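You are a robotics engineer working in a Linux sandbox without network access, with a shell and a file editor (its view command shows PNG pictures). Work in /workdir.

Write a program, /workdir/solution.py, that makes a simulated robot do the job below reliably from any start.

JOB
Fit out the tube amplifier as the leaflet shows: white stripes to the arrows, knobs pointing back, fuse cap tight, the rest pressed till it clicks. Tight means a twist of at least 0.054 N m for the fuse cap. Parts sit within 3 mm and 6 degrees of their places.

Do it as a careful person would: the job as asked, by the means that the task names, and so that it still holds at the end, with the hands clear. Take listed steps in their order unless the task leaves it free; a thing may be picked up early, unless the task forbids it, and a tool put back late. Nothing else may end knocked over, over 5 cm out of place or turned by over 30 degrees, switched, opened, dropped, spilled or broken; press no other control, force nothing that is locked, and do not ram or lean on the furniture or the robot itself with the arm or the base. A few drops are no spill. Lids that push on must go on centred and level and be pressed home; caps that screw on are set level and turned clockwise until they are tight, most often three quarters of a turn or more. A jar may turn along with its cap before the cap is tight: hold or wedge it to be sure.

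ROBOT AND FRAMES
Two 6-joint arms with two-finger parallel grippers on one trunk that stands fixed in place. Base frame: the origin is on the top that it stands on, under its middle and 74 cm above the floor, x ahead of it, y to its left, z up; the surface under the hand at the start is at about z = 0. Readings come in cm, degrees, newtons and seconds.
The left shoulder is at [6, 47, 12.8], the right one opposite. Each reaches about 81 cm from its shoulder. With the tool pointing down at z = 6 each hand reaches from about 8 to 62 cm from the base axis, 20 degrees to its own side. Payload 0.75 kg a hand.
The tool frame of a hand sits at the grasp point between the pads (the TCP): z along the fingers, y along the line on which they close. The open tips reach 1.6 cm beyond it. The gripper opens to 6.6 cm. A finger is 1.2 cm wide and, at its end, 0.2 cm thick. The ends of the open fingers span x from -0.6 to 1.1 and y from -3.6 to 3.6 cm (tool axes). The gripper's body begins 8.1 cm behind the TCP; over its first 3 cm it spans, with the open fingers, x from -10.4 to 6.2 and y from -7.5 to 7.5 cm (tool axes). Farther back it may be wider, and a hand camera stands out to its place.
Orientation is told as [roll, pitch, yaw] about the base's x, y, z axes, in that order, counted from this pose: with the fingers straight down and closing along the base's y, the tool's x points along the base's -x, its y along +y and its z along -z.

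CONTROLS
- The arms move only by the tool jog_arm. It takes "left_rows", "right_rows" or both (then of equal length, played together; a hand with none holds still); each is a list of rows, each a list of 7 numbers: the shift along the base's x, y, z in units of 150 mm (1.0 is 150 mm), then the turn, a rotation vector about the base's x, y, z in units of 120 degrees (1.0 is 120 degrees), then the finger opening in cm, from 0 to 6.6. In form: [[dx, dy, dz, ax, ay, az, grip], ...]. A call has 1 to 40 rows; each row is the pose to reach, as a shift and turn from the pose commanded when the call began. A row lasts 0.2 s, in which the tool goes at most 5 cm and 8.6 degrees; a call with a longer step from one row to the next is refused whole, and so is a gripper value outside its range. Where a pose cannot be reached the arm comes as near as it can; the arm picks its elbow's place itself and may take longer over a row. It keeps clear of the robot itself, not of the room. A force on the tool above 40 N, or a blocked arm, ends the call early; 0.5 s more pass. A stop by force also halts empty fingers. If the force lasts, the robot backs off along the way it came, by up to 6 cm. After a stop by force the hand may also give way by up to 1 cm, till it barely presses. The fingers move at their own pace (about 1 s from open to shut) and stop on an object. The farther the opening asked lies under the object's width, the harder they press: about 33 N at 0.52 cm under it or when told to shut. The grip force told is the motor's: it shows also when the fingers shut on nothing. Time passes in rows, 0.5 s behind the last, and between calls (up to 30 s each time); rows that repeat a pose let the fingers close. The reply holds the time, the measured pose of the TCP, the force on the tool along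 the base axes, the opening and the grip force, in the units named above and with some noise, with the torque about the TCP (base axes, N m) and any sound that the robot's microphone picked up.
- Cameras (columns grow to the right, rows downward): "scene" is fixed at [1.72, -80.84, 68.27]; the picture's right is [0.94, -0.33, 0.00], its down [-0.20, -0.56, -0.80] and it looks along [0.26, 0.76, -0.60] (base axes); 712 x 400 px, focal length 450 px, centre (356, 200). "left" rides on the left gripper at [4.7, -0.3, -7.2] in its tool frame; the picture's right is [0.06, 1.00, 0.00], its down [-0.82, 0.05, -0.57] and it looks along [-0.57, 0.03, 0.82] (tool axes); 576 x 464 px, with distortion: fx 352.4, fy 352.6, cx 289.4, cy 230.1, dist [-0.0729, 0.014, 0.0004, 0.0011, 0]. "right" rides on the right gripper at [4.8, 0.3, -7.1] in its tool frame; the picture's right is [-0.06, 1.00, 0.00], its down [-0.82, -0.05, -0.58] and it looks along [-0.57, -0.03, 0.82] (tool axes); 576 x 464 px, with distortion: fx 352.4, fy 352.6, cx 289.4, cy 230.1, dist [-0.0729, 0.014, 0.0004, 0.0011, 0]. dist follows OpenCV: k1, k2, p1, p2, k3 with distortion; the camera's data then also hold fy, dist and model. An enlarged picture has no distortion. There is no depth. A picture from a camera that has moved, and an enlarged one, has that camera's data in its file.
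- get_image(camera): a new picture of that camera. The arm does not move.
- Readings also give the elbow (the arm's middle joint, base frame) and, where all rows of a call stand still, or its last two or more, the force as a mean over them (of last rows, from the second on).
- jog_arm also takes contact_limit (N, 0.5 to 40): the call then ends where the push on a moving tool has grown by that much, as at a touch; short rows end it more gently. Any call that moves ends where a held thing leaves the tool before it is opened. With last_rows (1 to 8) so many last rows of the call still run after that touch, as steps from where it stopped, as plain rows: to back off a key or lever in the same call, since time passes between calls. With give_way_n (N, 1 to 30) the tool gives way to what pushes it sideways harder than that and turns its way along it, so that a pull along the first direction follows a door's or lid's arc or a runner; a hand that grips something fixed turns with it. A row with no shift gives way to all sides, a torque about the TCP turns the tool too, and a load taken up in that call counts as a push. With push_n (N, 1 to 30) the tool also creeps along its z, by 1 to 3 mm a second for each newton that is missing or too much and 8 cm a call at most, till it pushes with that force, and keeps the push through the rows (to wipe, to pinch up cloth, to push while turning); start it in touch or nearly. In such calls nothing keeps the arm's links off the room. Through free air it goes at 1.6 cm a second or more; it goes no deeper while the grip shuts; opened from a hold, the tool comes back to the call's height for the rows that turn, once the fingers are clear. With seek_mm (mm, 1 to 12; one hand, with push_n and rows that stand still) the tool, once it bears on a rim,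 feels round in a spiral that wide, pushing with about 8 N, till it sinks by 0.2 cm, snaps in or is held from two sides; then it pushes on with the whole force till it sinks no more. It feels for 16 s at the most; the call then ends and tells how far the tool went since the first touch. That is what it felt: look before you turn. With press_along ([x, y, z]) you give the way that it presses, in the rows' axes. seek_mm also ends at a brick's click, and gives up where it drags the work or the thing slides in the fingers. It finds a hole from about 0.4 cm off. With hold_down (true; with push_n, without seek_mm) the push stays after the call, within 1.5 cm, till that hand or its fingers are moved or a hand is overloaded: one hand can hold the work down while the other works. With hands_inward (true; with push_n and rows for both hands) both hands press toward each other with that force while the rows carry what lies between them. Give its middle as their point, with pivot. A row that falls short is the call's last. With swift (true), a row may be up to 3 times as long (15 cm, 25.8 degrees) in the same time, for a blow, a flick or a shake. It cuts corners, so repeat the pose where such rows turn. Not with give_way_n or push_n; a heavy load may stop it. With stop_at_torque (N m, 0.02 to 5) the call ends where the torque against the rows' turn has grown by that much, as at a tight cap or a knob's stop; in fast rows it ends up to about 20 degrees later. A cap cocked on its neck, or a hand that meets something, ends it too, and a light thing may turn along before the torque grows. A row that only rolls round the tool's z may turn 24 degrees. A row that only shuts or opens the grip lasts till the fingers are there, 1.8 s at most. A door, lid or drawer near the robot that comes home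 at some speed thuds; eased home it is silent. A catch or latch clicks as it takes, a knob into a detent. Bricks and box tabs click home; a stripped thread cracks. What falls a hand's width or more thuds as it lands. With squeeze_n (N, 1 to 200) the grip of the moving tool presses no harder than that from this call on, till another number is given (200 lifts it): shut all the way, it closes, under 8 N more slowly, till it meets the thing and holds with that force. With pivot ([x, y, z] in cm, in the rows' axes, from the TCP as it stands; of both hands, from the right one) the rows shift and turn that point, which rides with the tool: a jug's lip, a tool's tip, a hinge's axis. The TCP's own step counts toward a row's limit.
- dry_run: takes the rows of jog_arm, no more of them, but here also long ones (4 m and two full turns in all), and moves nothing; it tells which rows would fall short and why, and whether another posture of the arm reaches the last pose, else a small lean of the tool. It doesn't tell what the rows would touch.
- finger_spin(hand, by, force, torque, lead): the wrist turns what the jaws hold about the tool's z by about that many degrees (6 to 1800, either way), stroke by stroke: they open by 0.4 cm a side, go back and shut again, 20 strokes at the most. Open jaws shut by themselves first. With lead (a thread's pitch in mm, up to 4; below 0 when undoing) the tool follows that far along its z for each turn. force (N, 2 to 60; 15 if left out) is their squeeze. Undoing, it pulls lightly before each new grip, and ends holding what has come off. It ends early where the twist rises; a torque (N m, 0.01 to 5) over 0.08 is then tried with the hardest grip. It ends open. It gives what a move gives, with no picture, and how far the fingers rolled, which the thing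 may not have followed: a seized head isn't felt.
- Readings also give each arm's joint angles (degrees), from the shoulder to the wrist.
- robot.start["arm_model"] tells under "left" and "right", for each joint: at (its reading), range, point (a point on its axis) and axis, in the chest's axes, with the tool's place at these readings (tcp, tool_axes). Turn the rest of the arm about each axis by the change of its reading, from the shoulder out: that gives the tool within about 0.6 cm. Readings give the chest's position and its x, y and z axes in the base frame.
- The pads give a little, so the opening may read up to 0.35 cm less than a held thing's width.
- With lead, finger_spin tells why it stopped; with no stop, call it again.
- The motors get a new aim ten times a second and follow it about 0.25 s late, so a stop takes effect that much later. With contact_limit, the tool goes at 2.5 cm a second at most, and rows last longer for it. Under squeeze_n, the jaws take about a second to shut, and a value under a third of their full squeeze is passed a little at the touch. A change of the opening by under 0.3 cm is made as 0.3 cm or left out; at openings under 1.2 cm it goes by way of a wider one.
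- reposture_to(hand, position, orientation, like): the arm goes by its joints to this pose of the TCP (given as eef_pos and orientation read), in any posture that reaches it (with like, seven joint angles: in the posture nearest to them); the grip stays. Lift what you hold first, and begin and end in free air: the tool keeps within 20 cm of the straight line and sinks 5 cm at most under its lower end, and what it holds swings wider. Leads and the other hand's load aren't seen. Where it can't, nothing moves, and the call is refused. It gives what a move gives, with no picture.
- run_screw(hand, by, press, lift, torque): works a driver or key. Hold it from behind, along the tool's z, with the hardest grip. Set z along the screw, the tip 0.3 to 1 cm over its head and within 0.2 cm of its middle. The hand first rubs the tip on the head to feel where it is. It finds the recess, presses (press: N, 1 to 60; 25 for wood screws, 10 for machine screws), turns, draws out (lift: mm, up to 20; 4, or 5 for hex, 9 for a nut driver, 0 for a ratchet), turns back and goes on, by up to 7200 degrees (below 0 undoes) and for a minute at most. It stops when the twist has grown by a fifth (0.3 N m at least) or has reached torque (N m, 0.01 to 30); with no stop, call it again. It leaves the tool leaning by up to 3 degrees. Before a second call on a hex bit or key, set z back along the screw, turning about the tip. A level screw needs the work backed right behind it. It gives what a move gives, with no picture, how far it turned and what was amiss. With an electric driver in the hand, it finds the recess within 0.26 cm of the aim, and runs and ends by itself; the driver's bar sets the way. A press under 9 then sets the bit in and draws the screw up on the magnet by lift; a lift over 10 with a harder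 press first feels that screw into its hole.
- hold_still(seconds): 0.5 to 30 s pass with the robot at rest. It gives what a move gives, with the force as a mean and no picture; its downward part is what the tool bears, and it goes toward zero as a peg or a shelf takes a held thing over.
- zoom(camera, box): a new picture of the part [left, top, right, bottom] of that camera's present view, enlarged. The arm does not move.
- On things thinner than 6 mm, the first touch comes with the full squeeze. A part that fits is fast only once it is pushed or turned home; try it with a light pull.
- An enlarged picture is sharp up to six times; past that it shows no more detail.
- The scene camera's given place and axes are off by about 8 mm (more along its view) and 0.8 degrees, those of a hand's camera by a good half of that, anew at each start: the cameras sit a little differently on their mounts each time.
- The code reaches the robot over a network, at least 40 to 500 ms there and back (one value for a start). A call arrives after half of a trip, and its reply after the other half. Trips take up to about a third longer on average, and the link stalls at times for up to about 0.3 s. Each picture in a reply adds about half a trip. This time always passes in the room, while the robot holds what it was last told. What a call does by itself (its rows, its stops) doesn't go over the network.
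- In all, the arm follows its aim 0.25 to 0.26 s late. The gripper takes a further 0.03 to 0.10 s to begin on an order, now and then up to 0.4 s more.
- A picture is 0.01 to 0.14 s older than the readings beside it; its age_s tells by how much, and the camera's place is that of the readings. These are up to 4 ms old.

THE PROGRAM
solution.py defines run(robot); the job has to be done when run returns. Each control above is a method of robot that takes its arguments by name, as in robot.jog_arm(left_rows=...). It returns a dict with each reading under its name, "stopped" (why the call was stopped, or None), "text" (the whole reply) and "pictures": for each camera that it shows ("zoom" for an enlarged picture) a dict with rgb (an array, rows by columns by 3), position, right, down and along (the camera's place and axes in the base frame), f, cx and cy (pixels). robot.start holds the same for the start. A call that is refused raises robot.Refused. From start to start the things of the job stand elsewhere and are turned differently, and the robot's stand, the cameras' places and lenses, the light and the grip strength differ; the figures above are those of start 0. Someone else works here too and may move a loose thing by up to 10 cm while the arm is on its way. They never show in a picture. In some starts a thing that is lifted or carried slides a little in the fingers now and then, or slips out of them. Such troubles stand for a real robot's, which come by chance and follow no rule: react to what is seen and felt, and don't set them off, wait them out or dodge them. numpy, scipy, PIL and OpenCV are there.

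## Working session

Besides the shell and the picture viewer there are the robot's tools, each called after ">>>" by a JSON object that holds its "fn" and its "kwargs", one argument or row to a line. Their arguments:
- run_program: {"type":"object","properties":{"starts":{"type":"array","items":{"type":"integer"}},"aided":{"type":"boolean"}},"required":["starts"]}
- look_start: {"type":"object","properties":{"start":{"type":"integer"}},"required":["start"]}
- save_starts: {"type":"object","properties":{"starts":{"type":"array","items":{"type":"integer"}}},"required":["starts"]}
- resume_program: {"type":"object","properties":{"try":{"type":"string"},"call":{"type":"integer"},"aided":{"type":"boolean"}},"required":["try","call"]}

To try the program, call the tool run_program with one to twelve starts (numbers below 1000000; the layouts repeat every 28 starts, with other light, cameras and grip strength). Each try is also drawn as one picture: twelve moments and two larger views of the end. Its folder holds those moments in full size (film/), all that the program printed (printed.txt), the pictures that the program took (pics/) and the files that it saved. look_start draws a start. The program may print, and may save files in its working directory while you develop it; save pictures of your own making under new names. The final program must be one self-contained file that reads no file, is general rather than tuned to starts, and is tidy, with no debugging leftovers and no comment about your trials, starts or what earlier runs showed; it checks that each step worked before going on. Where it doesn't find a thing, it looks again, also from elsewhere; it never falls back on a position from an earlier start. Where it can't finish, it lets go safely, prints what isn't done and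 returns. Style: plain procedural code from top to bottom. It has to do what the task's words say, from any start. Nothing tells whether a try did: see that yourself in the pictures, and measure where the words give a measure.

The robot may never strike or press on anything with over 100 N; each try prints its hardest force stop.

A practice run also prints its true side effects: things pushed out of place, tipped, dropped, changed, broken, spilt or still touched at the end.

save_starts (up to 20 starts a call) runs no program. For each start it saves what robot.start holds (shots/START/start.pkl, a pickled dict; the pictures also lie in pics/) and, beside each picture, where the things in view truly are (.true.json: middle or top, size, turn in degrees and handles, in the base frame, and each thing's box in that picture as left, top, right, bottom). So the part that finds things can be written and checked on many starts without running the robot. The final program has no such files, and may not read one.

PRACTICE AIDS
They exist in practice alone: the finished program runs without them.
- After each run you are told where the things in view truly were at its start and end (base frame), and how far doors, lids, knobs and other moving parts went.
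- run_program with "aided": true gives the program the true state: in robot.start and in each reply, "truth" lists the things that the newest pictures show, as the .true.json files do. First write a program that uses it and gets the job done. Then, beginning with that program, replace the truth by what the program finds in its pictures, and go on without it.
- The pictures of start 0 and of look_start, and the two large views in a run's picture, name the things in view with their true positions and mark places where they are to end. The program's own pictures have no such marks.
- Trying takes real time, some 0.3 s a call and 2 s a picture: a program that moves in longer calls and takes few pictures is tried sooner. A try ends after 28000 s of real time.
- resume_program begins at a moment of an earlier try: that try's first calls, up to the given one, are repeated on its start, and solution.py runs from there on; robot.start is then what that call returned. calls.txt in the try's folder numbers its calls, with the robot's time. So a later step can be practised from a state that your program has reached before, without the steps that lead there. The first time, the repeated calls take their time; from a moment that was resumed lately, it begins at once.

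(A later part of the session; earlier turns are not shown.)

```bash
cd /workdir; cat src/11_planning.py src/12_handling.py
```

```text
# ---------------------------------------------------------------- choosing grasps
# A grasp is the tool's pose in the part's frame. Those of a kind form a grid: the height at which the
# pads meet the part, the tool's tilt away from coming down the axis, and its turn about the axis.

GRIP_HEIGHTS = {'capacitor': (2, 3.3, 4.6, 5.8), 'rectifier': (1.1, 5.7, 9.2), 'power': (1, 3.2, 4.8, 6.4),
                'preamp': (0.8, 1.6, 2.5, 3.4), 'shield': (0.9, 2.2, 3.6, 5), 'fuse': (0.4, 1.0, 1.6, 2.2, 2.8),
                'cap': (1.3, 2.1), 'jewel': (0.95,), 'knob': (1.5,)}
TILTS, TURNS = np.arange(-165, 181, 15) * DEG, np.arange(0, 360, 15) * DEG
SPARE = 1.2  # how much wider than a part the fingers open
BACK_OFF = 5.0  # from how far the fingers go straight up to a part
HOVER = 1.4  # how high over its first touch a part is measured
MOST_LEAN = {'cap': 10}  # degrees from the vertical at which a hand may fit a part
HAND_OVER_COST, HOPELESS = 2.5, 1000.0
SET_DOWN_COST = {kind: 6.0 if kind in SHORT_PARTS else 14.0 for kind in OUTLINES}


def grasps_of(kind):
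    """All grasps of a kind, the widths that they grip, and how ill they suit the part itself."""
    if kind not in world['grasps']:
        height, tilt, azimuth = grid(GRIP_HEIGHTS[kind], TILTS, TURNS)
        radius = radius_at(kind, height)
        beyond = np.clip(radius - 0.45, 0.25, 0.8)
        grasps = turn(Z, azimuth) @ shift(0, 0, height) @ turn(Y, np.pi + tilt) @ shift(0, 0, beyond - FINGER_TIP)
        cost = np.zeros(len(grasps))
        for i in range(0, len(grasps), len(TURNS)):
            gap = gap_between(carry(grasps[i], gripper_balls(2 * radius[i])), part_balls(kind))
            body = gap_between(carry(grasps[i], BODY_BALLS), part_balls(kind))
            cost[i:i + len(TURNS)] = 0 if gap > -0.12 and body > 0.8 else HOPELESS
        world['grasps'][kind] = grasps, 2 * radius, cost
    return world['grasps'][kind]


def pinches_of(kind):
    """Shallow grasps for getting a part out of a tight spot, from the side or end to end, and their widths."""
    heights = outline(kind)[0]
    ends = (0.4, heights[-1] - 1.2) if kind in ('preamp', 'shield') else ()
    height, tilt, azimuth = grid(GRIP_HEIGHTS[kind] + ends, TILTS, np.arange(0, 360, 10) * DEG)
    grasps, widths = turn(Z, azimuth) @ shift(0, 0, height) @ turn(Y, np.pi + tilt), 2 * radius_at(kind, height)
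    if np.ptp(heights) < OPEN - 0.5:
        azimuth, side, aside = grid(np.arange(0, 360, 10) * DEG, (-90 * DEG, 90 * DEG), (-0.4, -0.2, 0, 0.2, 0.4))
        lengthwise = shift(*middle_of(kind)) @ turn(Z, azimuth) @ turn(X, side) @ shift(aside - 0.1, 0, 0)
        grasps, widths = np.vstack([grasps, lengthwise]), np.r_[widths, np.full(len(side), np.ptp(heights))]
    grasps = grasps @ shift(0, 0, 0.3 - FINGER_TIP)
    clear = gap_between(carry(grasps, BODY_BALLS), part_balls(kind)) > 0.8
    for width in np.unique(widths):
        clear[widths == width] &= gap_between(carry(grasps[widths == width], finger_balls(width)), part_balls(kind)) > -0.12
    return grasps[clear], widths[clear]


def reach_costs(hand, tools, openings, solids, moves, least_gap=0.12):
    """The cost of having the open hand at each tool pose and at each of the moves' (n, 3) offsets from it."""
    q, ok = joints_for(hand, tools)
    gap, margin = np.full(len(tools), 4.0), joint_margin(q)
    for move in [np.zeros(3)] + moves:
        moved, reached = joints_for(hand, shift(*move.T) @ tools)
        ok &= reached & (np.abs(moved - q).max(-1) < 45 * DEG)
        margin = np.minimum(margin, joint_margin(moved))
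        for opening in np.unique(openings[ok]):
            some = np.flatnonzero(ok & (openings == opening))
            gap[some] = np.minimum(gap[some], clearance(hand, moved[some], solids, opening, other=False))
        ok &= gap > least_gap
    awkward = np.maximum(1 - np.c_[margin, q[:, 2] - 30 * DEG, q[:, 4]] / np.radians((12, 25, 30)), 0).sum(1)
    for count, tried in enumerate(world['tried'], 1):
        awkward += 2 * count * np.exp(-np.square(difference(tried, tools) / np.repeat((0.6, 4), 3)).sum(-1))
    return np.where(ok & (margin > 2 * DEG), 0.4 / np.maximum(gap - least_gap + 0.12, 0.1) + 1.5 * awkward, HOPELESS)


def pick_costs(hand, tools, openings, solids, most_roll=0.3, least_gap=0.12):
    """The cost of taking a resting part up, or of setting one down, with each of the tool poses."""
    back, up = -tools[:, :3, Z], np.array([0, 0, 1.0])
    closing, lean = np.abs(tools[:, Z, Y]), angle_between(back, up)
    cost = np.full(len(tools), HOPELESS)
    some = (closing < most_roll) & (lean < 92 * DEG)
    if some.any():
        cost[some] = reach_costs(hand, tools[some], openings[some], solids, [2 * back[some], BACK_OFF * back[some], 4 * up], least_gap)
    return cost + 2 * closing + 0.5 * lean ** 2


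def fit_costs(hand, kind, tools, widths, solids):
    """The cost of bringing a part home with each of the tool poses."""
    back, up = -tools[:, :3, Z], np.array([0, 0, 1.0])
    lean = angle_between(back, up)
    cost = np.full(len(tools), HOPELESS)
    some = lean < MOST_LEAN.get(kind, 92) * DEG
    rise = (ENTRY[kind] + HOVER) * up
    if some.any():
        cost[some] = reach_costs(hand, tools[some], widths[some] + SPARE, solids, [rise / 2, rise, 3 * back[some]])
    return cost + 1.5 * lean ** 2


def crowding(grasp, width, grasps, widths):
    """The cost of passing a part from one grasp to each of the others."""
    giver, gap = carry(grasp, gripper_balls(width + SPARE / 2)), np.zeros(len(grasps))
    for other in np.unique(widths):
        gap[widths == other] = gap_between(carry(grasps[widths == other], gripper_balls(other + SPARE / 2)), giver)
    return np.where(gap > 0.3, HAND_OVER_COST + 0.8 / np.maximum(gap, 0.1), HOPELESS)


def passing_costs(kind):
    """The cost of passing a part from each of its grasps to each other one."""
    if kind not in world['passes']:
        grasps, widths, misfit = grasps_of(kind)
        costs = np.full((len(grasps), len(grasps)), HOPELESS, np.float16)
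        for first in np.flatnonzero(misfit == 0)[::len(TURNS)]:
            row = crowding(grasps[first], widths[first], grasps, widths).reshape(-1, len(TURNS))
            costs[first:first + len(TURNS)] = [np.roll(row, step, 1).ravel() for step in range(len(TURNS))]
        world['passes'] = {kind: costs}
    return world['passes'][kind]


def any_turn(costs):
    """For each grasp, the least cost of those that differ from it only by a turn about the part's axis."""
    return np.repeat(costs.reshape(-1, len(TURNS)).min(1), len(TURNS))


def costs_to_go(part, job):
    """For each hand and grasp, the least cost of getting the part home from there."""
    kind, solids = part['kind'], surroundings(without=[part])
    grasps, widths, misfit = grasps_of(kind)
    to_go = {hand: fit_costs(hand, kind, seat_of(job) @ grasps, widths, solids) + misfit for hand in HANDS}
    if kind not in MARKS:
        to_go = {hand: any_turn(to_go[hand]) for hand in HANDS}
    for _ in range(3):
        for hand in HANDS:
            useful = to_go[OTHER[hand]] < HOPELESS
            if useful.any():
                passed = (passing_costs(kind)[:, useful] + np.float32(to_go[OTHER[hand]][useful])).min(1)
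                to_go[hand] = np.minimum(to_go[hand], passed + misfit)
    return to_go


def meeting(giver, held, taken, kind, widths):
    """A pose in free air at which one hand can take a part over from the other, or None."""
    count, taker, solids = 2500, OTHER[giver], surroundings()
    poses = frame(Rotation.random(count, RANDOM).as_matrix(), RANDOM.uniform((18, -12, 18), (46, 12, 36), (count, 3)))
    poses = poses @ shift(*-middle_of(kind))
    stances = [(giver, held, widths[0]), (taker, taken, widths[1])]
    stances += [(hand, grasp @ shift(0, 0, -6), width) for hand, grasp, width in stances]
    q, ok = zip(*(joints_for(hand, poses @ grasp) for hand, grasp, _ in stances))
    q = np.array(q)
    ease = np.minimum(joint_margin(q).min(0), q[..., 4].min(0) - 15 * DEG)
    some = np.flatnonzero(np.all(ok, 0) & (ease > 4 * DEG) & (np.abs(q[:2] - q[2:]).max((0, 2)) < 40 * DEG))
    cost = 0.08 * poses[:, Z, 3] - 3 * np.minimum(ease, 20 * DEG) + 0.15 * length(q[:2] - REST).sum(0)
    some = some[np.argsort(cost[some])[:60]]
    if len(some) == 0:
        return None
    balls = [arm_balls(hand, joints[some], width + SPARE) for (hand, _, width), joints in zip(stances, q)]
    clear = gap_to_solids(carry(poses[some], part_balls(kind)), solids) > 2.5
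    for i, (hand, _, width) in enumerate(stances):
        clear &= clearance(hand, q[i][some], solids, width + SPARE, other=False) > 2
        clear &= gap_between(balls[i][:, -ARM_BALL_COUNT:], balls[1 - i % 2]) > 2.5
    return poses[some[clear][0]] if clear.any() else None


# ---------------------------------------------------------------- handling

PADS = np.array([0, 0, 1.0])  # where the fingers bear on a part, in the tool frame
NO_FURTHER = {'left': 0, 'right': 0}  # the costs to go where any grasp will do


def centred(in_tool):
    """A part's pose in the tool frame once the pads have squared it up between them."""
    axis, spot = in_tool[:3, Z], apply(in_tool, (0, 0, apply(inverse(in_tool), PADS)[Z]))
    if abs(axis[Y]) > 0.7:
        return in_tool
    square = nudge(np.r_[np.cross(axis, unit(axis * (1, 0, 1))), 0, 0, 0])
    return shift(spot[X], 0, spot[Z]) @ square @ shift(*-spot) @ in_tool


def reach_for(hand, pose):
    q = joints_for(hand, pose)[0]
    if joint_margin(q) < -3 * DEG:
        raise Setback(f'the {hand} arm does not reach there')
    travel(hand, q)


def ease_to(hand, goal, stride=0.8):
    """Go a short way in a straight line and settle there; meeting anything is a setback."""
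    if glide(hand, goal, stride)['stopped']:
        raise Setback(f'the {hand} hand was stopped on its way')
    settle(hand, goal)


def close_on(hand, part, grasp, width, spare=SPARE):
    """Go up to a part, make sure of its pose with the hand's own camera, and shut the fingers on it."""
    kind, pose = part['kind'], pose_of(part)
    world['tried'].append(pose @ grasp)
    set_fingers(hand, width + SPARE)
    reach_for(hand, pose @ grasp @ shift(0, 0, -BACK_OFF))
    picture = take_picture(hand, apply(pose, middle_of(kind)), size_of(kind) + 1)
    pose = pose_of(part)
    freedom = free_on_top(0.1) if part['holder'] is None else free_in_fingers(tool_pose(part['holder']), 0.05)
    seen, fit = fit_edges(kind, pose, [picture], freedom, surroundings(without=[part]))
    print('  relook', round(fit, 2), difference(pose, seen)[3:].round(2))  # DEBUG
    if fit < 0.4:
        raise Setback(f'the {kind} is not where it was')
    try:
        if spare < SPARE:
            set_fingers(hand, width + spare)
        ease_to(hand, seen @ grasp @ shift(0, 0, -2.5))
        ease_to(hand, seen @ grasp)
        held = set_fingers(hand, 0)
        if not max(width - 0.6, width / 2) < held < width + 0.6:
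            raise Setback(f'the fingers shut to {held:.1f} cm, which is not the {kind}')
    except Setback:
        set_fingers(hand, width + spare)
        glide(hand, seen @ grasp @ shift(0, 0, -BACK_OFF))
        raise
    part.update(holder=hand, width=held, mark_seen=False, in_tool=centred(inverse(tool_pose(hand)) @ seen))


def let_go(hand, back=BACK_OFF):
    """Open the fingers a little and draw them back along themselves."""
    set_fingers(hand, world[hand]['width'] + SPARE)
    glide(hand, tool_pose(hand) @ shift(0, 0, -back), stride=1.0)


def best_pick(kind, pose, solids, to_go=NO_FURTHER):
    """The least cost of getting a resting part home, and the hand, grasp, width and spare opening to begin with."""
    grasps, widths, misfit = grasps_of(kind)
    choices = []
    for hand in HANDS:
        costs = pick_costs(hand, pose @ grasps, widths + SPARE, solids) + np.minimum(to_go[hand], misfit + SET_DOWN_COST[kind])
        choices.append((costs.min(), hand, grasps[costs.argmin()], widths[costs.argmin()], SPARE))
    if min(choice[0] for choice in choices) > SET_DOWN_COST[kind] + 2:
        grasps, widths = pinches_of(kind)
        for hand in HANDS:
            costs = pick_costs(hand, pose @ grasps, widths + SPARE / 2, solids, 0.55, -0.15) + SET_DOWN_COST[kind] + 2
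            choices.append((costs.min(), hand, grasps[costs.argmin()], widths[costs.argmin()], SPARE / 2))
    return min(choices, key=lambda choice: choice[0])


def pick_up(part, to_go=NO_FURTHER):
    cost, hand, *grip = best_pick(part['kind'], part['pose'], surroundings(without=[part]), to_go)
    if cost >= HOPELESS:
        raise Setback(f"there is no way to take the {part['kind']}")
    print('  pick', hand, describe(grip[0]), grip[2], cost.round(1))  # DEBUG
    rest(OTHER[hand])
    close_on(hand, part, *grip)
    glide(hand, shift(0, 0, 4) @ tool_pose(hand), stride=0.8)


def free_spot(part, to_go):
    """A pose on the table to which a held part can be brought, and from which it is easy to take anew."""
    kind, hand, solids, count = part['kind'], part['holder'], surroundings(), 4000
    spots = TABLE_SPOTS[(np.abs(TABLE_SPOTS[:, :2] - (27, 0)) < (23, 32)).all(1)]
    spots = spots[gap_at(spots + (0, 0, 1), solids) > min(size_of(kind) + 1.5, 3.9)]
    rests = rest_poses(kind)
    rests = rests[usual(kind, rests) | (kind in SHORT_PARTS)]
    headings, spins = turn(Z, RANDOM.uniform(0, 2 * np.pi, (2, count)))
    poses = shift(*RANDOM.choice(spots, count).T) @ headings @ RANDOM.choice(rests, count) @ spins
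    poses = poses[gap_to_solids(carry(poses, part_balls(kind)), solids) > 1.5]
    costs = pick_costs(hand, poses @ inverse(part['in_tool']), np.full(len(poses), part['width'] + SPARE), solids, 0.55)
    costs += 4 * ~usual(kind, poses)
    if costs.min() >= HOPELESS:
        raise Setback(f'there is no place to set the {kind} down')
    out_of_reach = np.maximum(length(poses[:, :2, 3] - SHOULDER[OTHER[hand]][:2]) - 55, 0)
    solids += [solid for job in JOBS for solid in part_solids(job[0], seat_of(job))]
    some, totals = np.argsort(costs + 0.3 * out_of_reach + RANDOM.uniform(0, 1, len(poses)))[:80], []
    for i in some:
        totals.append(costs[i] + min(best_pick(kind, poses[i], solids, to_go)[0], 100))
        if len(totals) >= 16 and min(totals) < costs.min() + SET_DOWN_COST[kind]:
            break
    return poses[some[np.argmin(totals)]]


def set_down(part, to_go=NO_FURTHER):
    kind, hand, pose = part['kind'], part['holder'], free_spot(part, to_go)
    print('  set down', pose[:3, 3], pose[Z, Z].round(1))  # DEBUG
    rest(OTHER[hand])
    reach_for(hand, shift(0, 0, 4) @ pose @ inverse(part['in_tool']))
    measure_held(part)
    ease_to(hand, over(part, pose, 0.8))
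    press(hand, over(part, pose, 0), apply(part['in_tool'], middle_of(kind)), 7)
    ease_off(hand)
    part.update(holder=None, pose=pose)
    let_go(hand)


def taking_costs(part, to_go):
    """The cost of getting a held part home through the other hand, for each grasp of that hand."""
    grasps, widths, _ = grasps_of(part['kind'])
    return crowding(inverse(part['in_tool']), part['width'], grasps, widths) + to_go[OTHER[part['holder']]]


def hand_over(part, to_go):
    """Pass a held part to the other hand; tells whether there was a way to."""
    kind, giver = part['kind'], part['holder']
    taker, (grasps, widths, _) = OTHER[giver], grasps_of(kind)
    for measured in (False, True):
        costs = taking_costs(part, to_go)
        for best in np.argsort(costs)[:12]:
            place = meeting(giver, inverse(part['in_tool']), grasps[best], kind, (part['width'], widths[best]))
            if place is not None and costs[best] < HOPELESS:
                break
        else:
            return False
        rest(taker)
        reach_for(giver, place @ inverse(part['in_tool']))
        if not measured:
            measure_held(part)
    print('  pass', taker, describe(grasps[best]), costs[best].round(1), place[:3, 3].round())  # DEBUG
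    close_on(taker, part, grasps[best], widths[best])
    let_go(giver, 6)
    rest(giver)
    return True


def show_mark(part):
    """Hold a part up in free air with its mark towards the other hand's camera, and measure it there."""
    kind, hand = part['kind'], part['holder']
    for azimuth, roll in zip(RANDOM.normal(0, 20 * DEG, 20), RANDOM.uniform(0, 2 * np.pi, 20)):
        viewer = cameras_looking(middle_of(kind), 20, 70 * DEG, azimuth, roll) @ inverse(world[OTHER[hand]]['mount'])
        place = meeting(hand, inverse(part['in_tool']), viewer, kind, (part['width'], OPEN))
        if place is not None:
            reach_for(hand, place @ inverse(part['in_tool']))
            measure_held(part)
            break
    if not part['mark_seen']:
        part['in_tool'] = part['in_tool'] @ turn(Z, 100 * DEG)


def best_seat(part, job):
    """The cost of fitting a held part as it is held, and its seat, turned to suit the arm where that is free."""
    kind = part['kind']
    seats = seat_of(job) @ turn(Z, np.zeros(1) if kind in MARKS else TURNS)
    costs = fit_costs(part['holder'], kind, seats @ inverse(part['in_tool']), np.full(len(seats), part['width']), surroundings())
    return costs.min(), seats[costs.argmin()]


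def bring_over(part, job):
    """Get a part into a hand that can fit it and hold it, measured, over its seat; gives the seat."""
    kind, to_go = part['kind'], costs_to_go(part, job)
    for _ in range(8):
        if part['holder'] is None:
            measure_resting(part)
            pick_up(part, to_go)
        cost, seat = best_seat(part, job)
        passing, setting_down = taking_costs(part, to_go).min(), SET_DOWN_COST[kind]
        if cost < min(passing, setting_down):
            planned = over(part, seat, ENTRY[kind] + HOVER)
            print('  hover', part['holder'], cost.round(1), (joints_for(part['holder'], planned)[0] / DEG).round())  # DEBUG
            rest(OTHER[part['holder']])
            reach_for(part['holder'], planned)
            measure_held(part)
            change = difference(planned, over(part, seat, ENTRY[kind] + HOVER))
            if kind in MARKS and not part['mark_seen']:
                show_mark(part)
            elif length(change[:3]) < 12 * DEG and length(change[3:]) < 0.8:
                return seat
        elif passing > setting_down or not hand_over(part, to_go):
            set_down(part, to_go)
    raise Setback(f'no grasp of the {kind} that would fit it has come about')
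```

```bash
cd /workdir; cat src/06_parts.py src/08_fitting.py src/10_looking.py
```

```text
# ---------------------------------------------------------------- the parts
# A part's frame lies in its seat, z up along its axis and x towards its white mark. Its outline runs
# from the bottom to the top as (height, radius, material of the stretch that begins there).

OCTAL_PLUG = [(-1.3, 0, None), (-1.3, 0.4, None), (-1.15, 0.98, None)]
OUTLINES = {
    'capacitor': OCTAL_PLUG + [(0, 0.98, 'black'), (0, 1.6, 'black'), (1.16, 1.6, 'blue'), (1.18, 1.73, 'blue'),
                               (6.75, 1.73, 'blue'), (7, 1.4, None), (7, 0, None)],
    'rectifier': OCTAL_PLUG + [(0, 0.98, 'brown'), (0, 1.64, 'brown'), (2.2, 1.64, 'glass'), (2.22, 1.5, 'glass'),
                               (5.2, 2.17, 'glass'), (6.2, 2.17, 'glass'), (8.2, 1.57, 'glass'), (9.4, 1.53, 'glass'),
                               (10.15, 1.05, 'glass'), (10.6, 0, None)],
    'power': OCTAL_PLUG + [(0, 0.98, 'black'), (0, 1.64, 'black'), (1.95, 1.64, 'glass'), (1.97, 1.53, 'glass'),
                           (7.1, 1.55, 'glass'), (7.85, 1.05, 'glass'), (8.3, 0, None)],
    'preamp': [(-0.7, 0, None), (-0.7, 0.6, None), (0, 0.6, 'glass'), (0, 0.9, 'glass'), (0.2, 1.04, 'glass'),
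               (3.9, 1.04, 'glass'), (4.25, 0.75, 'glass'), (4.6, 0.15, None), (4.9, 0.12, None), (4.9, 0, None)],
    'shield': [(0, 0, None), (0, 1.4, 'silver'), (6, 1.4, None), (6, 0, None)],
    'fuse': [(0, 0, 'silver'), (0, 0.3, 'silver'), (0.65, 0.31, 'glass'), (2.55, 0.31, 'silver'), (3.2, 0.3, 'silver'),
             (3.2, 0, None)],
    'cap': [(0, 0, 'black'), (0, 1.13, 'black'), (2.4, 1.13, 'black'), (2.58, 1.03, 'black'), (2.7, 0, None)],
    'jewel': [(0, 0, None), (0, 0.95, None), (1.1, 0.95, None), (1.1, 0.8, 'red'), (1.55, 0.67, 'red'), (1.83, 0.35, 'red'),
              (1.83, 0, None)],
    'knob': [(0, 0, 'maroon'), (0, 1.59, 'maroon'), (0.2, 1.59, 'maroon'), (0.55, 1.25, 'maroon'), (1.85, 1.12, 'maroon'),
             (2, 1, 'maroon'), (2, 0, None)],
}
MARKS = {  # the white mark's middle line from (height, radius) to (height, radius), and its width
    'capacitor': ((0.25, 1.64), (0.95, 1.64), 0.4), 'rectifier': ((0.3, 1.68), (1.9, 1.68), 0.4),
    'power': ((0.3, 1.68), (1.7, 1.68), 0.4), 'knob': ((2.03, 0.45), (2.03, 1.15), 0.24),
}
JOBS = [('capacitor', OCTAL_SOCKETS[0], DECK + 1.45), ('rectifier', OCTAL_SOCKETS[1], DECK + 1.45),
        ('power', OCTAL_SOCKETS[2], DECK + 1.45), ('power', OCTAL_SOCKETS[3], DECK + 1.45),
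        ('preamp', PREAMP_SOCKETS[0], DECK + 0.8), ('preamp', PREAMP_SOCKETS[1], DECK + 0.8),
        ('shield', PREAMP_SOCKETS[0], DECK), ('shield', PREAMP_SOCKETS[1], DECK),
        ('fuse', FUSE_HOLDER, DECK), ('cap', FUSE_HOLDER, DECK + 0.9), ('jewel', PILOT_POST, DECK + 0.2),
        ('knob', SHAFTS[0], DECK + 0.4), ('knob', SHAFTS[1], DECK + 0.4)]
ENTRY = {'capacitor': 1.25, 'rectifier': 1.25, 'power': 1.25, 'preamp': 0.7, 'shield': 5.7, 'fuse': 2.05, 'cap': 2.35,
         'jewel': 0.8, 'knob': 1.15}  # how high over its seat a part can first touch
SHORT_PARTS, PLUGGED_PARTS = ('cap', 'jewel', 'knob'), ('capacitor', 'rectifier', 'power')
BLOCK_HALF, BLOCK_TOP = (9.5, 7.2), 2.0
LEAFLET_LEAN, LEAFLET_DEPTH = 28 * DEG, 21  # it stands with its back to the wall


def outline(kind):
    """Heights and radii of the corners of a part's outline."""
    return np.array([corner[:2] for corner in OUTLINES[kind]], float).T


def radius_at(kind, height):
    heights, radii = outline(kind)
    return np.interp(height, heights + 1e-6 * np.arange(len(heights)), radii)


def middle_of(kind):
    return np.array([0, 0, outline(kind)[0][[0, -1]].mean()])


def size_of(kind):
    """Radius of the ball about the part's middle that holds it."""
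    heights, radii = outline(kind)
    return np.hypot(heights - middle_of(kind)[Z], radii).max()


def part_solids(kind, pose):
    heights, radii = outline(kind)
    if kind == 'rectifier':
        return [cylinder(pose, radii.max(), heights[0], 7.8), cylinder(pose, radius_at(kind, 7.8), 7.8, heights[-1])]
    return [cylinder(pose, radii.max(), heights[0], heights[-1])]


def part_balls(kind):
    heights, radii = outline(kind)
    along = np.arange(heights[0] + 0.3, heights[-1], 0.5)
    radius = np.minimum(radius_at(kind, along), np.minimum(along - heights[0], heights[-1] - along) + 0.1)
    return np.c_[0 * along, 0 * along, along, radius]


def rest_poses(kind):
    """The ways in which a part can rest on a level top, its middle over the origin; a long one not on its head."""
    heights, radii = outline(kind)
    corners = np.c_[np.r_[radii, -radii], np.r_[heights, heights] - middle_of(kind)[Z]]
    tilts = np.arange(0, 181) * DEG
    rise = (corners @ [np.sin(tilts), -np.cos(tilts)]).max(0)
    padded = np.r_[rise[1], rise, rise[-2]]
    stable = (rise <= padded[:-2]) & (rise <= padded[2:]) & ((kind in SHORT_PARTS) | (tilts < 150 * DEG))
    return shift(0, 0, rise[stable]) @ turn(Y, tilts[stable]) @ shift(*-middle_of(kind))


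def surface_of(kind):
    """Patches of a part's surface: their places, normals, areas and materials."""
    step = 0.2 + 0.1 * size_of(kind)
    patches = []
    for (low, inner, material), (high, outer, _) in zip(OUTLINES[kind], OUTLINES[kind][1:]):
        span = np.hypot(high - low, outer - inner)
        rings = int(round(span / step)) or int(span > 0.3)
        for share in (np.arange(rings) + 0.5) / max(rings, 1):
            height, radius = low + share * (high - low), inner + share * (outer - inner)
            count = int(2 * np.pi * radius / step) + 3
            for angle in (np.arange(count) + len(patches) % 3 / 3) * 2 * np.pi / count:
                out = np.array([np.cos(angle), np.sin(angle)])
                patches.append((np.r_[radius * out, height], np.r_[(high - low) * out, inner - outer] / span,
                                2 * np.pi * radius * span / rings / count, material))
    return patches


def pose_of(part):
    return part['pose'] if part['holder'] is None else tool_pose(part['holder']) @ part['in_tool']


def seat_of(job):
    """Where a part is to end: stripes to the front, pointers to the back."""
    kind, (x, y), height = job
    return world['chassis'] @ shift(x, y, height) @ turn(Z, (90 if kind == 'knob' else -90) * DEG)


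def turned_over(kind, pose):
    return pose @ shift(*middle_of(kind)) @ turn(X, np.pi) @ shift(*-middle_of(kind))


# ---------------------------------------------------------------- measuring parts by their edges

EDGE_STEP = 0.02  # cm between the samples across an edge


def contour(kind, eye):
    """Points on the edges that a part shows to an eye, and the edges' directions, all in the part's frame."""
    corners, points, ways = OUTLINES[kind], [], []
    heights, radii = outline(kind)
    normals = unit(np.c_[np.diff(heights), -np.diff(radii)])
    aside, bearing, step = length(eye[:2]), heading(eye), 0.07 * size_of(kind)

    def add(height, radius, angle, rise, widen, around):
        out = np.c_[np.cos(angle), np.sin(angle), 0 * angle]
        points.append(np.reshape(radius, (-1, 1)) * out + np.outer(height, (0, 0, 1)))
        ways.append(widen * out + around * np.cross((0, 0, 1), out) + (0, 0, rise))

    limits = (normals[:, 0] * radii[:-1] + normals[:, 1] * (heights[:-1] - eye[Z])) / aside
    for i in np.flatnonzero(heights[:-1] >= 0):
        (outward, upward), span = normals[i], np.hypot(heights[i + 1] - heights[i], radii[i + 1] - radii[i])
        if abs(limits[i]) < outward and span > 0.3:
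            count = int(span / step) + 1
            share, side = grid((np.arange(count) + 0.5) / count, (-1, 1))
            add(heights[i] + share * span * outward, radii[i] - share * span * upward,
                bearing + side * np.arccos(limits[i] / outward), outward, -upward, 0)
        if i > 0 and heights[i - 1] >= 0:
            angle = np.linspace(0, 2 * np.pi, int(2 * np.pi * radii[i] / step) + 1)[1:]
            before, after = (normals[i - 1:i + 1, :1] * np.cos(angle) > limits[i - 1:i + 1, None])
            sharp = normals[i - 1] @ normals[i] < 0.5 or corners[i - 1][2] != corners[i][2]
            angle = angle[(before != after) | (before & sharp)]
            add(np.full(len(angle), heights[i]), radii[i], bearing + angle, 0, 0, 1)
    points, ways = np.vstack(points), np.vstack(ways)
    rays = points[:, None] + unit(eye - points)[:, None] * np.arange(0.2, 2 * size_of(kind), 0.2)[:, None]
    buried = (length(rays[..., :2]) < radius_at(kind, rays[..., Z]) - 0.04) & (rays[..., Z] > 0) & (rays[..., Z] < heights[-1] - 0.02)
    return points[~buried.any(1)], ways[~buried.any(1)]


def in_sight(picture, points, solids=()):
    """Which of the points the picture shows, with neither the robot's fingers nor a solid in front of them."""
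    eye = picture['pose'][:3, 3]
    sight, far = unit(points - eye), length(points - eye)
    seen = inside(picture, project(picture, points), 4)
    for hand, (q, width) in picture['stance'].items():
        balls = carry(tool_pose(hand, q), finger_balls(width, dense=True)) if hand == picture['hand'] else np.vstack(
            [carry(tool_pose(hand, q), finger_balls(width, dense=True)), arm_balls(hand, q, width)])
        along = sight @ (balls[:, :3] - eye).T
        aside = np.sqrt(np.maximum(np.square(balls[:, :3] - eye).sum(1) - along ** 2, 0))
        seen &= ~((aside < balls[:, 3] + 0.12) & (along > 0) & (along < far[:, None] + 0.5 * balls[:, 3])).any(1)
    rays = points[:, None] - sight[:, None] * np.arange(0.5, 16, 0.7)[:, None]
    return seen & (gap_at(rays, solids).min(1) > 0.05)


def edge_profiles(kind, pose, picture, reach, solids):
    """Across each edge point: how much it looks like an edge at each offset, and how offsets follow the pose."""
    points, ways = contour(kind, apply(inverse(pose), picture['pose'][:3, 3]))
    points, ways = apply(pose, points), ways @ pose[:3, :3].T
    seen = in_sight(picture, points, solids)
    points, ways = points[seen], ways[seen]
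    sight = unit(points - picture['pose'][:3, 3])
    across = unit(np.cross(ways, sight))
    offsets, sideways = np.arange(-reach, reach + 1) * EDGE_STEP, np.linspace(-0.08, 0.08, 5)
    places = points[:, None, None] + offsets[:, None, None] * across[:, None, None] + sideways[:, None] * np.cross(sight, across)[:, None, None]
    profiles = sample(colours(picture) / np.float32([0.4, 0.5, 1]), project(picture, places)).mean(2)
    slope = length(np.gradient(cv2.GaussianBlur(profiles, (7, 1), 1.2), axis=1)) / EDGE_STEP if len(points) else profiles[..., 0]
    slope = np.maximum(slope - 0.3 * cv2.blur(slope, (15, 1)), 0) if len(points) else slope
    return slope / (slope + 0.6), np.c_[np.cross(points - apply(pose, middle_of(kind)), across), across] / EDGE_STEP


def fit_edges(kind, pose, pictures, freedom, solids=()):
    """The pose that lays a part's edges best on those in the pictures, and how well they lie (0 to 1).

    Each row of `freedom` is one standard deviation of a way in which the pose may be off: a rotation
    vector about the part's middle and a shift, in base axes.
    """
    values, centre = np.zeros(len(freedom)), shift(*apply(pose, middle_of(kind)))

    def moved(values):
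        return centre @ nudge(values @ freedom) @ inverse(centre) @ pose

    for spreads, reach in (((1, 0.6, 0.35, 0.2), 50), ((0.25, 0.15, 0.09, 0.05, 0.03), 20)):
        found = [edge_profiles(kind, moved(values), picture, reach, solids) for picture in pictures]
        strength, follow_pose = np.vstack([f[0] for f in found]), np.vstack([f[1] for f in found]) @ freedom.T
        if len(strength) < 12:
            return pose, 0.0
        best, lines = np.zeros((1, len(values))), np.arange(len(strength))
        for spread in spreads:
            steps = best[np.arange(1500) % len(best)] + RANDOM.normal(0, spread, (1500, len(values))) * RANDOM.uniform(0, 1, (1500, 1)) ** 0.5
            smooth = cv2.GaussianBlur(strength, (31, 1), 0.5 + 2.5 * spread)
            scores = smooth[lines, np.clip(steps @ follow_pose.T + reach + 0.5, 0, 2 * reach).astype(int)].mean(1)
            best = steps[np.argsort(0.003 * np.square(values + steps).sum(1) - scores)[:20]]
        values = values + best[:5].mean(0)
    return moved(values), scores.max()


def free_on_top(doubt):
    """How the pose of a part that rests on a top may be off."""
    return np.diag([1 * DEG, 1 * DEG, doubt * 12 * DEG, doubt, doubt, 0.04])


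def free_in_fingers(tool, doubt):
    """How the pose of a held part may be off: mostly by a slide or a swing between the pads."""
    return np.diag([1.5 * DEG, doubt * 20 * DEG, 1.5 * DEG, doubt, min(doubt, 0.12), doubt]) @ np.kron(np.eye(2), tool[:3, :3].T)


def find_mark(kind, pose, pictures, solids, most_aslant=75 * DEG):
    """The angle about the part's axis at which the pictures show its white mark, or None."""
    (low, inner), (high, outer), width = MARKS[kind]
    angles, share, across = np.arange(360) * DEG, np.linspace(0, 1, 7), np.array([-0.85, -0.3, 0, 0.3, 0.85]) * width
    line = np.stack(np.broadcast_arrays((inner + share * (outer - inner))[:, None], across, (low + share * (high - low))[:, None]), -1)
    total, weights, squarest = np.zeros((3, 360))
    for picture in pictures:
        frames = fit_edges(kind, pose, [picture], np.diag([0.5 * DEG] * 3 + [0.05] * 3), solids)[0] @ turn(Z, angles)
        points = apply(frames, line.reshape(-1, 3)).reshape(360, 7, 5, 3)
        normals = frames[:, :3, :3] @ unit(np.array([high - low, 0, inner - outer]) * (1 if high > low else -1))
        light = sample(colours(picture)[..., 2], project(picture, points))
        contrast = np.median(light[..., 1:4].min(-1) - light[..., ::4].max(-1), 1)
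        facing = (normals * unit(picture['pose'][:3, 3] - points[:, 3, 2])).sum(1)
        facing *= in_sight(picture, points[:, 3, 2], solids)
        weight = np.clip(facing - 0.25, 0, 0.4)
        total, weights, squarest = total + weight * contrast, weights + weight, np.maximum(squarest, facing)
    contrast = total / (weights + 0.05)
    if contrast.max() < 0.25 or squarest[contrast.argmax()] < np.cos(most_aslant):
        return None
    near = (contrast > 0.5 * contrast.max()) & (np.abs(wrap(angles - angles[contrast.argmax()])) < 12 * DEG)
    angle = np.angle((contrast * np.exp(1j * angles))[near].sum())
    return angle + (pointer_slant(pose @ turn(Z, angle), pictures) if kind == 'knob' else 0)


def pointer_slant(pose, pictures):
    """How much further a knob is turned than a pose has it, told by the way in which its white bar runs."""
    along, across = np.linspace(0.3, 0.95, 14), np.linspace(-0.3, 0.3, 61)
    points = apply(pose, np.stack(np.broadcast_arrays(along[:, None], across, MARKS['knob'][0][0]), -1))
    slants, trust = [0.0], [20.0]
    for picture in pictures:
        light = sample(colours(picture)[..., 2], project(picture, points))
        dark, bright = np.percentile(light, (25, 88))
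        white = np.clip(3 * (light - dark) / max(bright - dark, 0.1) - 1, 0, 1)
        middles = white @ across / (white.sum(1) + 1e-9)
        line = np.polyfit(along, middles, 1)
        if white.mean(1).min() > 0.25:
            facing = unit(picture['pose'][:3, 3] - pose[:3, 3]) @ pose[:3, Z]
            slants.append(line[0])
            trust.append(facing / (np.abs(middles - np.polyval(line, along)).max() + 0.003))
    return np.average(slants, weights=np.square(trust))


def copper_stem(pose, pictures):
    """How plainly the pictures show the copper stem in the lower third of a preamp tube."""
    plain = []
    for picture in pictures:
        across = unit(np.cross(pose[:3, Z], picture['pose'][:3, 3] - pose[:3, 3]))
        points = apply(pose, np.outer(np.linspace(0.3, 1, 8), (0, 0, 1))) + np.linspace(-0.2, 0.2, 21)[:, None, None] * across
        redness = sample(colours(picture)[..., 0], project(picture, points)).mean(1)
        plain.append(redness.max() - np.median(redness))
    return np.mean(plain)


def small_hole(pose, pictures):
    """Above 0 where the pictures show a shield's small hole at its top, below 0 where it is at its bottom."""
    angles, vote = np.arange(0, 360, 15) * DEG, 0
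    for picture, (height, way) in itertools.product(pictures, ((0, -1), (6, 1))):
        facing = way * pose[:3, Z] @ unit(picture['pose'][:3, 3] - apply(pose, (0, 0, height)))
        rings = apply(pose, [[(r * np.cos(a), r * np.sin(a), height) for a in angles] for r in (0.35, 0.75, 1.1)])
        if facing > 0.3 and in_sight(picture, rings[1], standing_solids()).mean() > 0.8:
            shades = sample(colours(picture) / np.float32([0.4, 0.5, 1]), project(picture, rings))
            at_rim, beyond = length(np.median(np.diff(shades, axis=0), 1))
            vote += way * np.clip(at_rim - beyond - 0.12, -0.12, 0.12)
    return vote


def fit_either_way(kind, pose, pictures, freedom, solids):
    """Like fit_edges, but a part whose ends look alike is also tried the other way round."""
    if kind not in ('preamp', 'shield'):
        return fit_edges(kind, pose, pictures, freedom, solids)
    end_sign = copper_stem if kind == 'preamp' else small_hole
    fits = [fit_edges(kind, guess, pictures, freedom, solids) for guess in (pose, turned_over(kind, pose))]
    return fits[np.argmax([0.5 * fit + end_sign(pose, pictures) for pose, fit in fits] + np.array([0.02, 0]))]


# ---------------------------------------------------------------- looking for parts

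TABLE_SPOTS = np.c_[(*grid(np.arange(-4, 66, 0.7), np.arange(-55, 55, 0.7), [0]),)]
SEARCH_ORDER = ('capacitor', 'rectifier', 'power', 'shield', 'preamp', 'jewel', 'knob', 'cap')  # the plainest first


def new_part(kind, pose):
    return {'kind': kind, 'pose': pose, 'holder': None, 'in_tool': None, 'job': None}


def loose_parts():
    return [part for part in world['parts'] if part['job'] is None]


def held_parts():
    return [part for part in world['parts'] if part['holder'] is not None]


def fitted_solids():
    return [solid for part in world['parts'] if part['job'] for solid in part_solids(part['kind'], part['pose'])]


def standing_solids():
    """What hides the table: the robot's stand, the chassis with what is on it, and the leaflet."""
    leaflet = leaflet_solid(world['leaflet'] @ shift(-0.5, 0, 0), 23.5)
    return robot_stand() + chassis_solids(world['chassis']) + fitted_solids() + [leaflet]


def beyond_table(views):
    """Which of the table's spots lie past its right or its front edge, where whole rows of them show no wood."""
    wood = standing_out(TABLE_SPOTS, views, ['ground']).reshape(len(np.unique(TABLE_SPOTS[:, X])), -1)
    edges = []
    for axis, rows in ((X, wood.mean(1)), (Y, wood.mean(0))):
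        places = np.unique(TABLE_SPOTS[:, axis])
        edges.append(places[np.argmax(rows > -0.1)] + 2 * (rows[0] <= -0.1))
    return (TABLE_SPOTS[:, :2] < edges).any(1)


def survey(pictures):
    """Find the leaflet, the block and all the parts that are still loose; one that is hidden keeps its last place."""
    views = [weigh_colours(picture, robot_stand() + chassis_solids(world['chassis']) + fitted_solids()) for picture in pictures]
    (leaflet, leaflet_fit), (block, block_fit) = find_leaflet(views), find_block(views)
    if leaflet_fit < 0.3 or block_fit < 0.15:
        raise Setback('the leaflet or the block is not to be seen')
    earlier = loose_parts()
    world.update(leaflet=leaflet, block=block, back=leaflet[X, 3] + LEAFLET_DEPTH, parts=[p for p in world['parts'] if p['job']])
    world['fixtures'] = [leaflet_solid(leaflet, 22), block_solid(block)]
    missing = [job[0] for job in JOBS if all(part['job'] != job for part in world['parts'])]
    views = [weigh_colours(picture, standing_solids(), block) for picture in pictures]
    behind, aside, _ = apply(inverse(leaflet), TABLE_SPOTS).T
    spots = TABLE_SPOTS[(behind < np.where(np.abs(aside) < 24, 0, LEAFLET_DEPTH - 6)) & ~beyond_table(views)]
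    for kind in sorted((kind for kind in missing if kind != 'fuse'), key=SEARCH_ORDER.index):
        doubts = np.zeros(len(spots)) + sum(length((spots - place)[:, :2]) < 3 for sought, place in world['not_there'] if sought == kind)
        found = [(pose, fit * 0.7 ** count) for count in np.unique(doubts)
                 for pose, fit in find_resting(kind, views, spots[doubts == count]) if fit > 0.3]
        found += [(part['pose'], 0) for part in earlier if part['kind'] == kind
                  and gap_at(apply(part['pose'], middle_of(kind)), surroundings()) > 0.5]
        if found:
            pose = max(found, key=lambda one: one[1] + 0.1 * usual(kind, one[0]))[0]
            world['parts'].append(new_part(kind, pose))
            for view in views:
                covered = outline_mask(view, carry(pose, part_balls(kind)), 0.3)
                view['evidence'][covered], view['open'][covered] = 0, False
                view['solids'] += part_solids(kind, pose)
    if 'fuse' in missing:
        ends = block @ shift([-7.6, 7.6], 0, 0.4)
        world['parts'].append(new_part('fuse', ends[length(ends[:, :3, 3]).argmin()]))


def direction(slant, azimuth):
    return np.stack(np.broadcast_arrays(np.sin(slant) * np.cos(azimuth), np.sin(slant) * np.sin(azimuth), np.cos(slant)), -1)


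def view_part(hand, part, wished, earlier=(), border=1.0):
    """An enlarged picture of a part from as near to one of the wished directions as can be, unlike the earlier ones."""
    kind, pose = part['kind'], pose_of(part)
    target, balls = apply(pose, middle_of(kind)), arm_balls(OTHER[hand])
    slant, azimuth, distance = grid(np.arange(0, 101, 10) * DEG, np.arange(0, 360, 15) * DEG, (19, 26, 36))
    ways = direction(slant, azimuth)
    heights = np.linspace(max(outline(kind)[0][0], 0), outline(kind)[0][-1], 6)
    points = apply(pose, np.outer(heights, (0, 0, 1)))
    sights = unit((target + ways * distance[:, None])[:, None] - points)
    along = ((balls[:, :3] - points[:, None]) * sights[:, :, None]).sum(-1)
    aside = np.square(balls[:, :3] - points[:, None]).sum(-1) - along ** 2
    blocked = ((aside < np.square(balls[:, 3] + 0.5)) & (along > 0.3) & (along < distance[:, None, None])).any(-1)
    rays = points[:, None] + sights[:, :, None] * np.arange(1.5, 20)[:, None]
    blocked |= gap_at(rays, surroundings(without=[part])).min(-1) < 0.6
    cost = 2.5 * angle_between(ways[:, None], np.reshape(wished, (-1, 3))).min(1) + 4 * blocked.mean(1) + 0.03 * distance
    for picture in earlier:
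        cost += 10 * np.maximum(np.abs(ways @ unit(picture['pose'][:3, 3] - target)) - 0.55, 0)
    eye, roll = grid(np.arange(len(ways)), np.arange(0, 360, 30) * DEG)
    q, ok = joints_for(hand, cameras_looking(target, distance[eye], slant[eye], azimuth[eye], roll) @ inverse(world[hand]['mount']))
    q = q[ok][np.argsort((cost[eye] + 0.15 * length(q - world[hand]['q']))[ok])]
    for some in np.array_split(q, len(q) // 150 + 1):
        for goal in some[clearance(hand, some, surroundings(), OPEN) > 2][:2]:
            way = find_way(hand, world[hand]['q'], goal)
            if way is not None:
                follow(hand, way)
                return take_picture(hand, target, size_of(kind) + border)
    raise Setback(f'the {hand} camera cannot get a view of the {kind}')


def rest(hand):
    """Take an empty hand out of the way, with its fingers open."""
    if np.abs(world[hand]['q'] - REST).max() > 5 * DEG:
        travel(hand, REST)
    if world[hand]['grip'] < OPEN:
        set_fingers(hand, OPEN)


def ring_of_directions(slant, pose=np.eye(4)):
    return direction(slant, np.arange(0, 360, 10) * DEG) @ pose[:3, :3].T


def nearest_hand(part):
    """The hand on whose side a part is, once the other one is out of its way."""
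    hand = 'left' if part['pose'][Y, 3] > 0 else 'right'
    rest(OTHER[hand])
    if world[hand]['grip'] < OPEN:
        rest(hand)
    return hand


def measure_resting(part):
    """Look closely at a part that rests somewhere: whether it is still there, just how it lies, where its mark is."""
    kind, solids, hand = part['kind'], surroundings(without=[part]), nearest_hand(part)
    lying = abs(part['pose'][Z, Z]) < 0.9
    pictures = [view_part(hand, part, ring_of_directions(0 if lying else 35 * DEG), border=2.5)]
    ends = np.array([part['pose'][:3, Z], -part['pose'][:3, Z]])
    wished = unit(ends + (0, 0, 1)) if kind == 'shield' and lying else ring_of_directions(45 * DEG)
    pictures.append(view_part(hand, part, wished, pictures, border=2.5))
    guesses = [(shift(x, y, 0) @ part['pose'], 1) for x, y in zip(*grid((-0.5, 0, 0.5), (-0.5, 0, 0.5)))]
    if kind != 'fuse':
        neighbours = [s for other in world['parts'] if other is not part for s in part_solids(other['kind'], other['pose'])]
        views = [weigh_colours(picture, standing_solids() + neighbours, world['block']) for picture in pictures]
        near = length(TABLE_SPOTS[:, :2] - apply(part['pose'], middle_of(kind))[:2]) < 2.2
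        guesses = find_resting(kind, views, TABLE_SPOTS[near]) + [(part['pose'], 0)]
    fits = [(*fit_either_way(kind, guess, pictures, free_on_top(0.25), solids), max(colour, 0)) for guess, colour in guesses]
    pose, fit, colour = max(fits, key=lambda one: one[1] + 0.4 * one[2] + 0.08 * usual(kind, one[0]))
    if fit + 0.4 * min(colour, 0.45) < 0.64:
        world['not_there'].append((kind, apply(part['pose'], middle_of(kind))))
        raise Setback(f'the {kind} is no longer where it was seen')
    lying, ends = abs(pose[Z, Z]) < 0.9, np.array([pose[:3, Z], -pose[:3, Z]])
    for _ in range(2 if kind == 'shield' else 0):
        if abs(small_hole(pose, pictures)) < 0.03:
            pictures.append(view_part(hand, part, unit(ends + (0, 0, 0.7)), border=2.5))
    if kind == 'shield' and small_hole(pose, pictures) < 0:
        pose = turned_over(kind, pose)
    part['pose'] = pose
    print('  rest fit', round(fit, 2), truth_of(part))  # DEBUG
    for _ in range(3 if kind in MARKS else 0):
        angle = find_mark(kind, pose, pictures, solids)
        if angle is not None:
            part['pose'] = pose @ turn(Z, angle)
            break
        pictures.append(view_part(hand, part, unit(np.outer((-1, 1), pose[:3, Y]) + (0, 0, 0.8)) if lying else ring_of_directions(55 * DEG), pictures))


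def measure_held(part):
    """Have the free hand's camera look at a held part, and note how it sits in the fingers."""
    kind, holder = part['kind'], part['holder']
    hand, pose, solids = OTHER[holder], pose_of(part), surroundings()
    if world[hand]['grip'] < OPEN:
        set_fingers(hand, OPEN)
    slant = (45 if kind == 'knob' else 80) * DEG
    wished = direction(slant, np.array([-35, 35]) * DEG) @ pose[:3, :3].T if kind in MARKS else ring_of_directions(slant, pose)
    pictures = [view_part(hand, part, wished)]
    pictures.append(view_part(hand, part, ring_of_directions(slant, pose), pictures))
    pictures.append(take_picture(holder, apply(pose, middle_of(kind)), size_of(kind) + 1))
    rest(hand)
    tool = tool_pose(holder)
    for picture in pictures:
        picture['pose'] = tool @ inverse(tool_pose(holder, picture['stance'][holder][0])) @ picture['pose']
    for doubt in (0.25, 0.25, 0.6, 0.6):
        pose, fit = fit_either_way(kind, pose_of(part), pictures, free_in_fingers(tool, doubt), solids)
        if fit > 0.6:
            break
    if fit < 0.4:
        raise Setback(f'the {kind} is not to be made out in the fingers')
    angle = find_mark(kind, pose, pictures, solids, 60 * DEG) if kind in MARKS else None
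    part['mark_seen'] |= angle is not None
    before = pose_of(part)  # DEBUG
    part['in_tool'] = inverse(tool) @ pose @ turn(Z, angle or 0)
    print('  held', round(fit, 2), angle and round(angle / DEG, 1), dif(before, pose), truth_of(part))  # DEBUG


def measure_standing(part):
    """Look at a part that has been left in its seat and note how it stands; tells whether it is there."""
    kind, solids, hand = part['kind'], surroundings(without=[part]), nearest_hand(part)
    wished, pictures = ring_of_directions((45 if kind == 'knob' else 65) * DEG), []
    for _ in range(4):
        pictures.append(view_part(hand, part, wished, pictures))
        pose, fit = fit_edges(kind, part['pose'], pictures[-2:], np.diag([2 * DEG, 2 * DEG, 0, 0.1, 0.1, 0.3]), solids)
        if fit > 0.4 and len(pictures) > 1:
            part['pose'] = pose @ turn(Z, kind in MARKS and find_mark(kind, pose, pictures, solids) or 0)
            print('  stands', round(fit, 2), dif(seat_of(part['job']), part['pose']), truth_of(part))  # DEBUG
            return True
    return False
```

```bash
cd /workdir/runs; sed -n '/^== power 0/,/^== preamp/p' 046_start160/debug.txt | cut -c1-150 | head -90
```

```text
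== power 0
  rest fit 0.71 [ 0.01 -0.17 -0.  ] t91 y158
  pick left h6.3/t45/a0 1.2 2.5
  relook 0.73 [ 0.03  0.04 -0.04]
  hover left 1.3 [ -90.   38.   56.   41.   95. -102.]
  held 0.68 None [ 0.41  0.94  0.13  0.02  0.03 -0.06] [-0.13 -0.07  0.02] t0 y-179
  held 0.67 None [-0.67 -0.03  0.9  -0.02  0.01  0.04] [-0.03 -0.26 -0.08] t45 y115
  held 0.71 -18.5 [ 0.32 -0.24  0.3   0.06 -0.09 -0.02] [-0.13  0.04  0.05] t34 y75
  pass right h0.9/t45/a120 4.7 [20. -8. 17.]
  relook 0.75 [0.03 0.1  0.07]
  hover right 1.6 [  56.   14.  106.   51.   58. -103.]
  held 0.71 None [-0.92 -0.11 -0.42 -0.04  0.06  0.13] [-0.08 -0.17  0.03] t1 y100
  held 0.74 None [ 0.6  -0.11  0.25  0.05 -0.03  0.05] [-0.15 -0.09 -0.05] t10 y119
  held 0.72 None [-0.45  0.34 -0.62 -0.02 -0.06 -0.03] [-0.08 -0.1  -0.03] t33 y16
  pass left h6.3/t45/a15 4.2 [28. -9. 16.]
  relook 0.78 [ 0.05  0.04 -0.01]
  hover left 1.1 [-58.  35.  62. -48.  89. -82.]
  held 0.71 -98.5 [ 0.16 -0.14 -0.28  0.03  0.01  0.16] [-0.1  -0.12 -0.04] t1 y1
  held 0.73 -2.5 [-0.31 -0.24  0.27  0.01  0.01  0.04] [-0.12 -0.27 -0.09] t10 y59
  pass right h0.9/t45/a120 4.8 [38.  3. 15.]
  relook 0.76 [-0.03 -0.05  0.04]
  hover right 1.6 [  56.   14.  106.   52.   58. -103.]
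  held 0.69 None [1.09 0.17 0.16 0.01 0.12 0.15] [-0.1  -0.08 -0.04] t1 y102
  held 0.71 None [ 0.39 -0.08 -1.04  0.   -0.12 -0.01] [-0.09 -0.14  0.05] t91 y91
  held 0.72 None [-0.6  -0.37 -0.38  0.04 -0.08  0.05] [-0.03 -0.13 -0.09] t30 y31
  pass left h6.3/t45/a15 4.3 [30. -3. 16.]
  relook 0.75 [-0.05  0.06 -0.03]
power: no grasp of the power that would fit it has come about
== power 1
  chassis [15, 9] [ 0.    0.    0.03  0.01 -0.01  0.  ]
  hover left 1.1 [-58.  35.  62. -48.  89. -82.]
  held 0.71 -96.6 [ 0.4   0.17 -0.42 -0.1  -0.02  0.12] [-0.1  -0.15 -0.01] t1 y2
  held 0.72 -1.5 [ 0.64 -0.25 -0.11 -0.    0.01  0.04] [-0.07 -0.17 -0.03] t10 y73
  pass right h0.9/t45/a120 4.7 [ 36. -11.  16.]
  relook 0.76 [ 0.04  0.01 -0.02]
  hover right 1.6 [  56.   14.  106.   51.   58. -103.]
  held 0.7 None [-0.05 -0.81 -0.02  0.09 -0.05 -0.15] [-0.14 -0.18 -0.03] t1 y100
  held 0.7 None [-0.35  0.07 -0.58  0.02 -0.05  0.04] [-0.12 -0.14 -0.02] t52 y76
  held 0.69 None [-0.05 -0.45  0.79 -0.01 -0.01  0.05] [-0.1  -0.22 -0.03] t25 y43
  pass left h6.3/t45/a195 4.3 [38.  6. 15.]
  relook 0.73 [-0.04  0.03 -0.06]
  hover left 1.1 [-58.  35.  62. -48.  89.  98.]
  held 0.68 -100.0 [-0.12  0.09  0.28  0.13  0.02 -0.02] [-0.21 -0.15 -0.08] t0 y-1
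  hover left 1.3 [-82.  10. 100.  33.  33. -52.]
  held 0.65 -0.1 [ 0.31  0.48  0.25  0.04 -0.06 -0.05] [-0.16 -0.05  0.02] t1 y100
checkpoint hover2 call 647
   2.93:0(0.20) 
   1.68:-0(0.14) 1.38:1 1.04:1(0.12) 0.78:1 
     dab [-0. -0.] [-0.03  0.02  0.78]
  [660 jog_arm] None heard: snap
   0.78:1 0.32:2 0.07:6(0.17) 0.07:6 0.06:10 -0.02:14 CLICK
checkpoint job3 call 663
== power 0
  rest fit 0.71 [ 0.1  -0.15 -0.  ] t91 y-137
  pick left h0.9/t60/a180 1.2 4.4
  relook 0.77 [ 0.    0.08 -0.03]
  held 0.67 None [-0.26  0.67  0.2   0.02  0.02 -0.01] [-0.04 -0.2  -0.05] t42 y53
  pass right h6.2/t0/a180 3.4 [39. -6. 16.]
  relook 0.83 [-0.01  0.04  0.  ]
  hover right 0.4 [  77.   32.   55.   -2.   92. -112.]
  held 0.73 79.6 [ 0.05  0.12  0.22  0.18  0.02 -0.25] [-0.07 -0.03 -0.05] t0 y-179
  hover right 0.2 [ 77.  33.  53.  -2.  93. -33.]
  held 0.72 1.3 [-0.65 -0.02 -0.17  0.03 -0.01  0.04] [-0.05 -0.08 -0.05] t1 y101
checkpoint hover3 call 749
   2.90:1(0.21) 
   1.60:-1 1.40:0(0.12) 1.19:0(0.11) 0.63:0 
     dab [-0. -0.] [ 0.02 -0.07  0.63]
  [765 jog_arm] None heard: snap
   0.63:0 0.17:0 0.14:6 0.15:6 0.14:11 0.13:14 0.13:14 0.12:18 0.13:17 0.12:20 0.03:24(0.13) CLICK
checkpoint job4 call 768
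== preamp 0
== power 0
  stands 0.71 [-0.14 -0.17 -0.98  0.03  0.02 -0.02] [-0.06 -0.09 -0.03] t0 y100
== power 0
  stands 0.69 [ 0.07  0.57 -1.39 -0.03  0.01 -0.01] [-0.15 -0.06 -0.04] t0 y99
== letting go 0
All parts are fitted.
calls 1589 cpu 125
```

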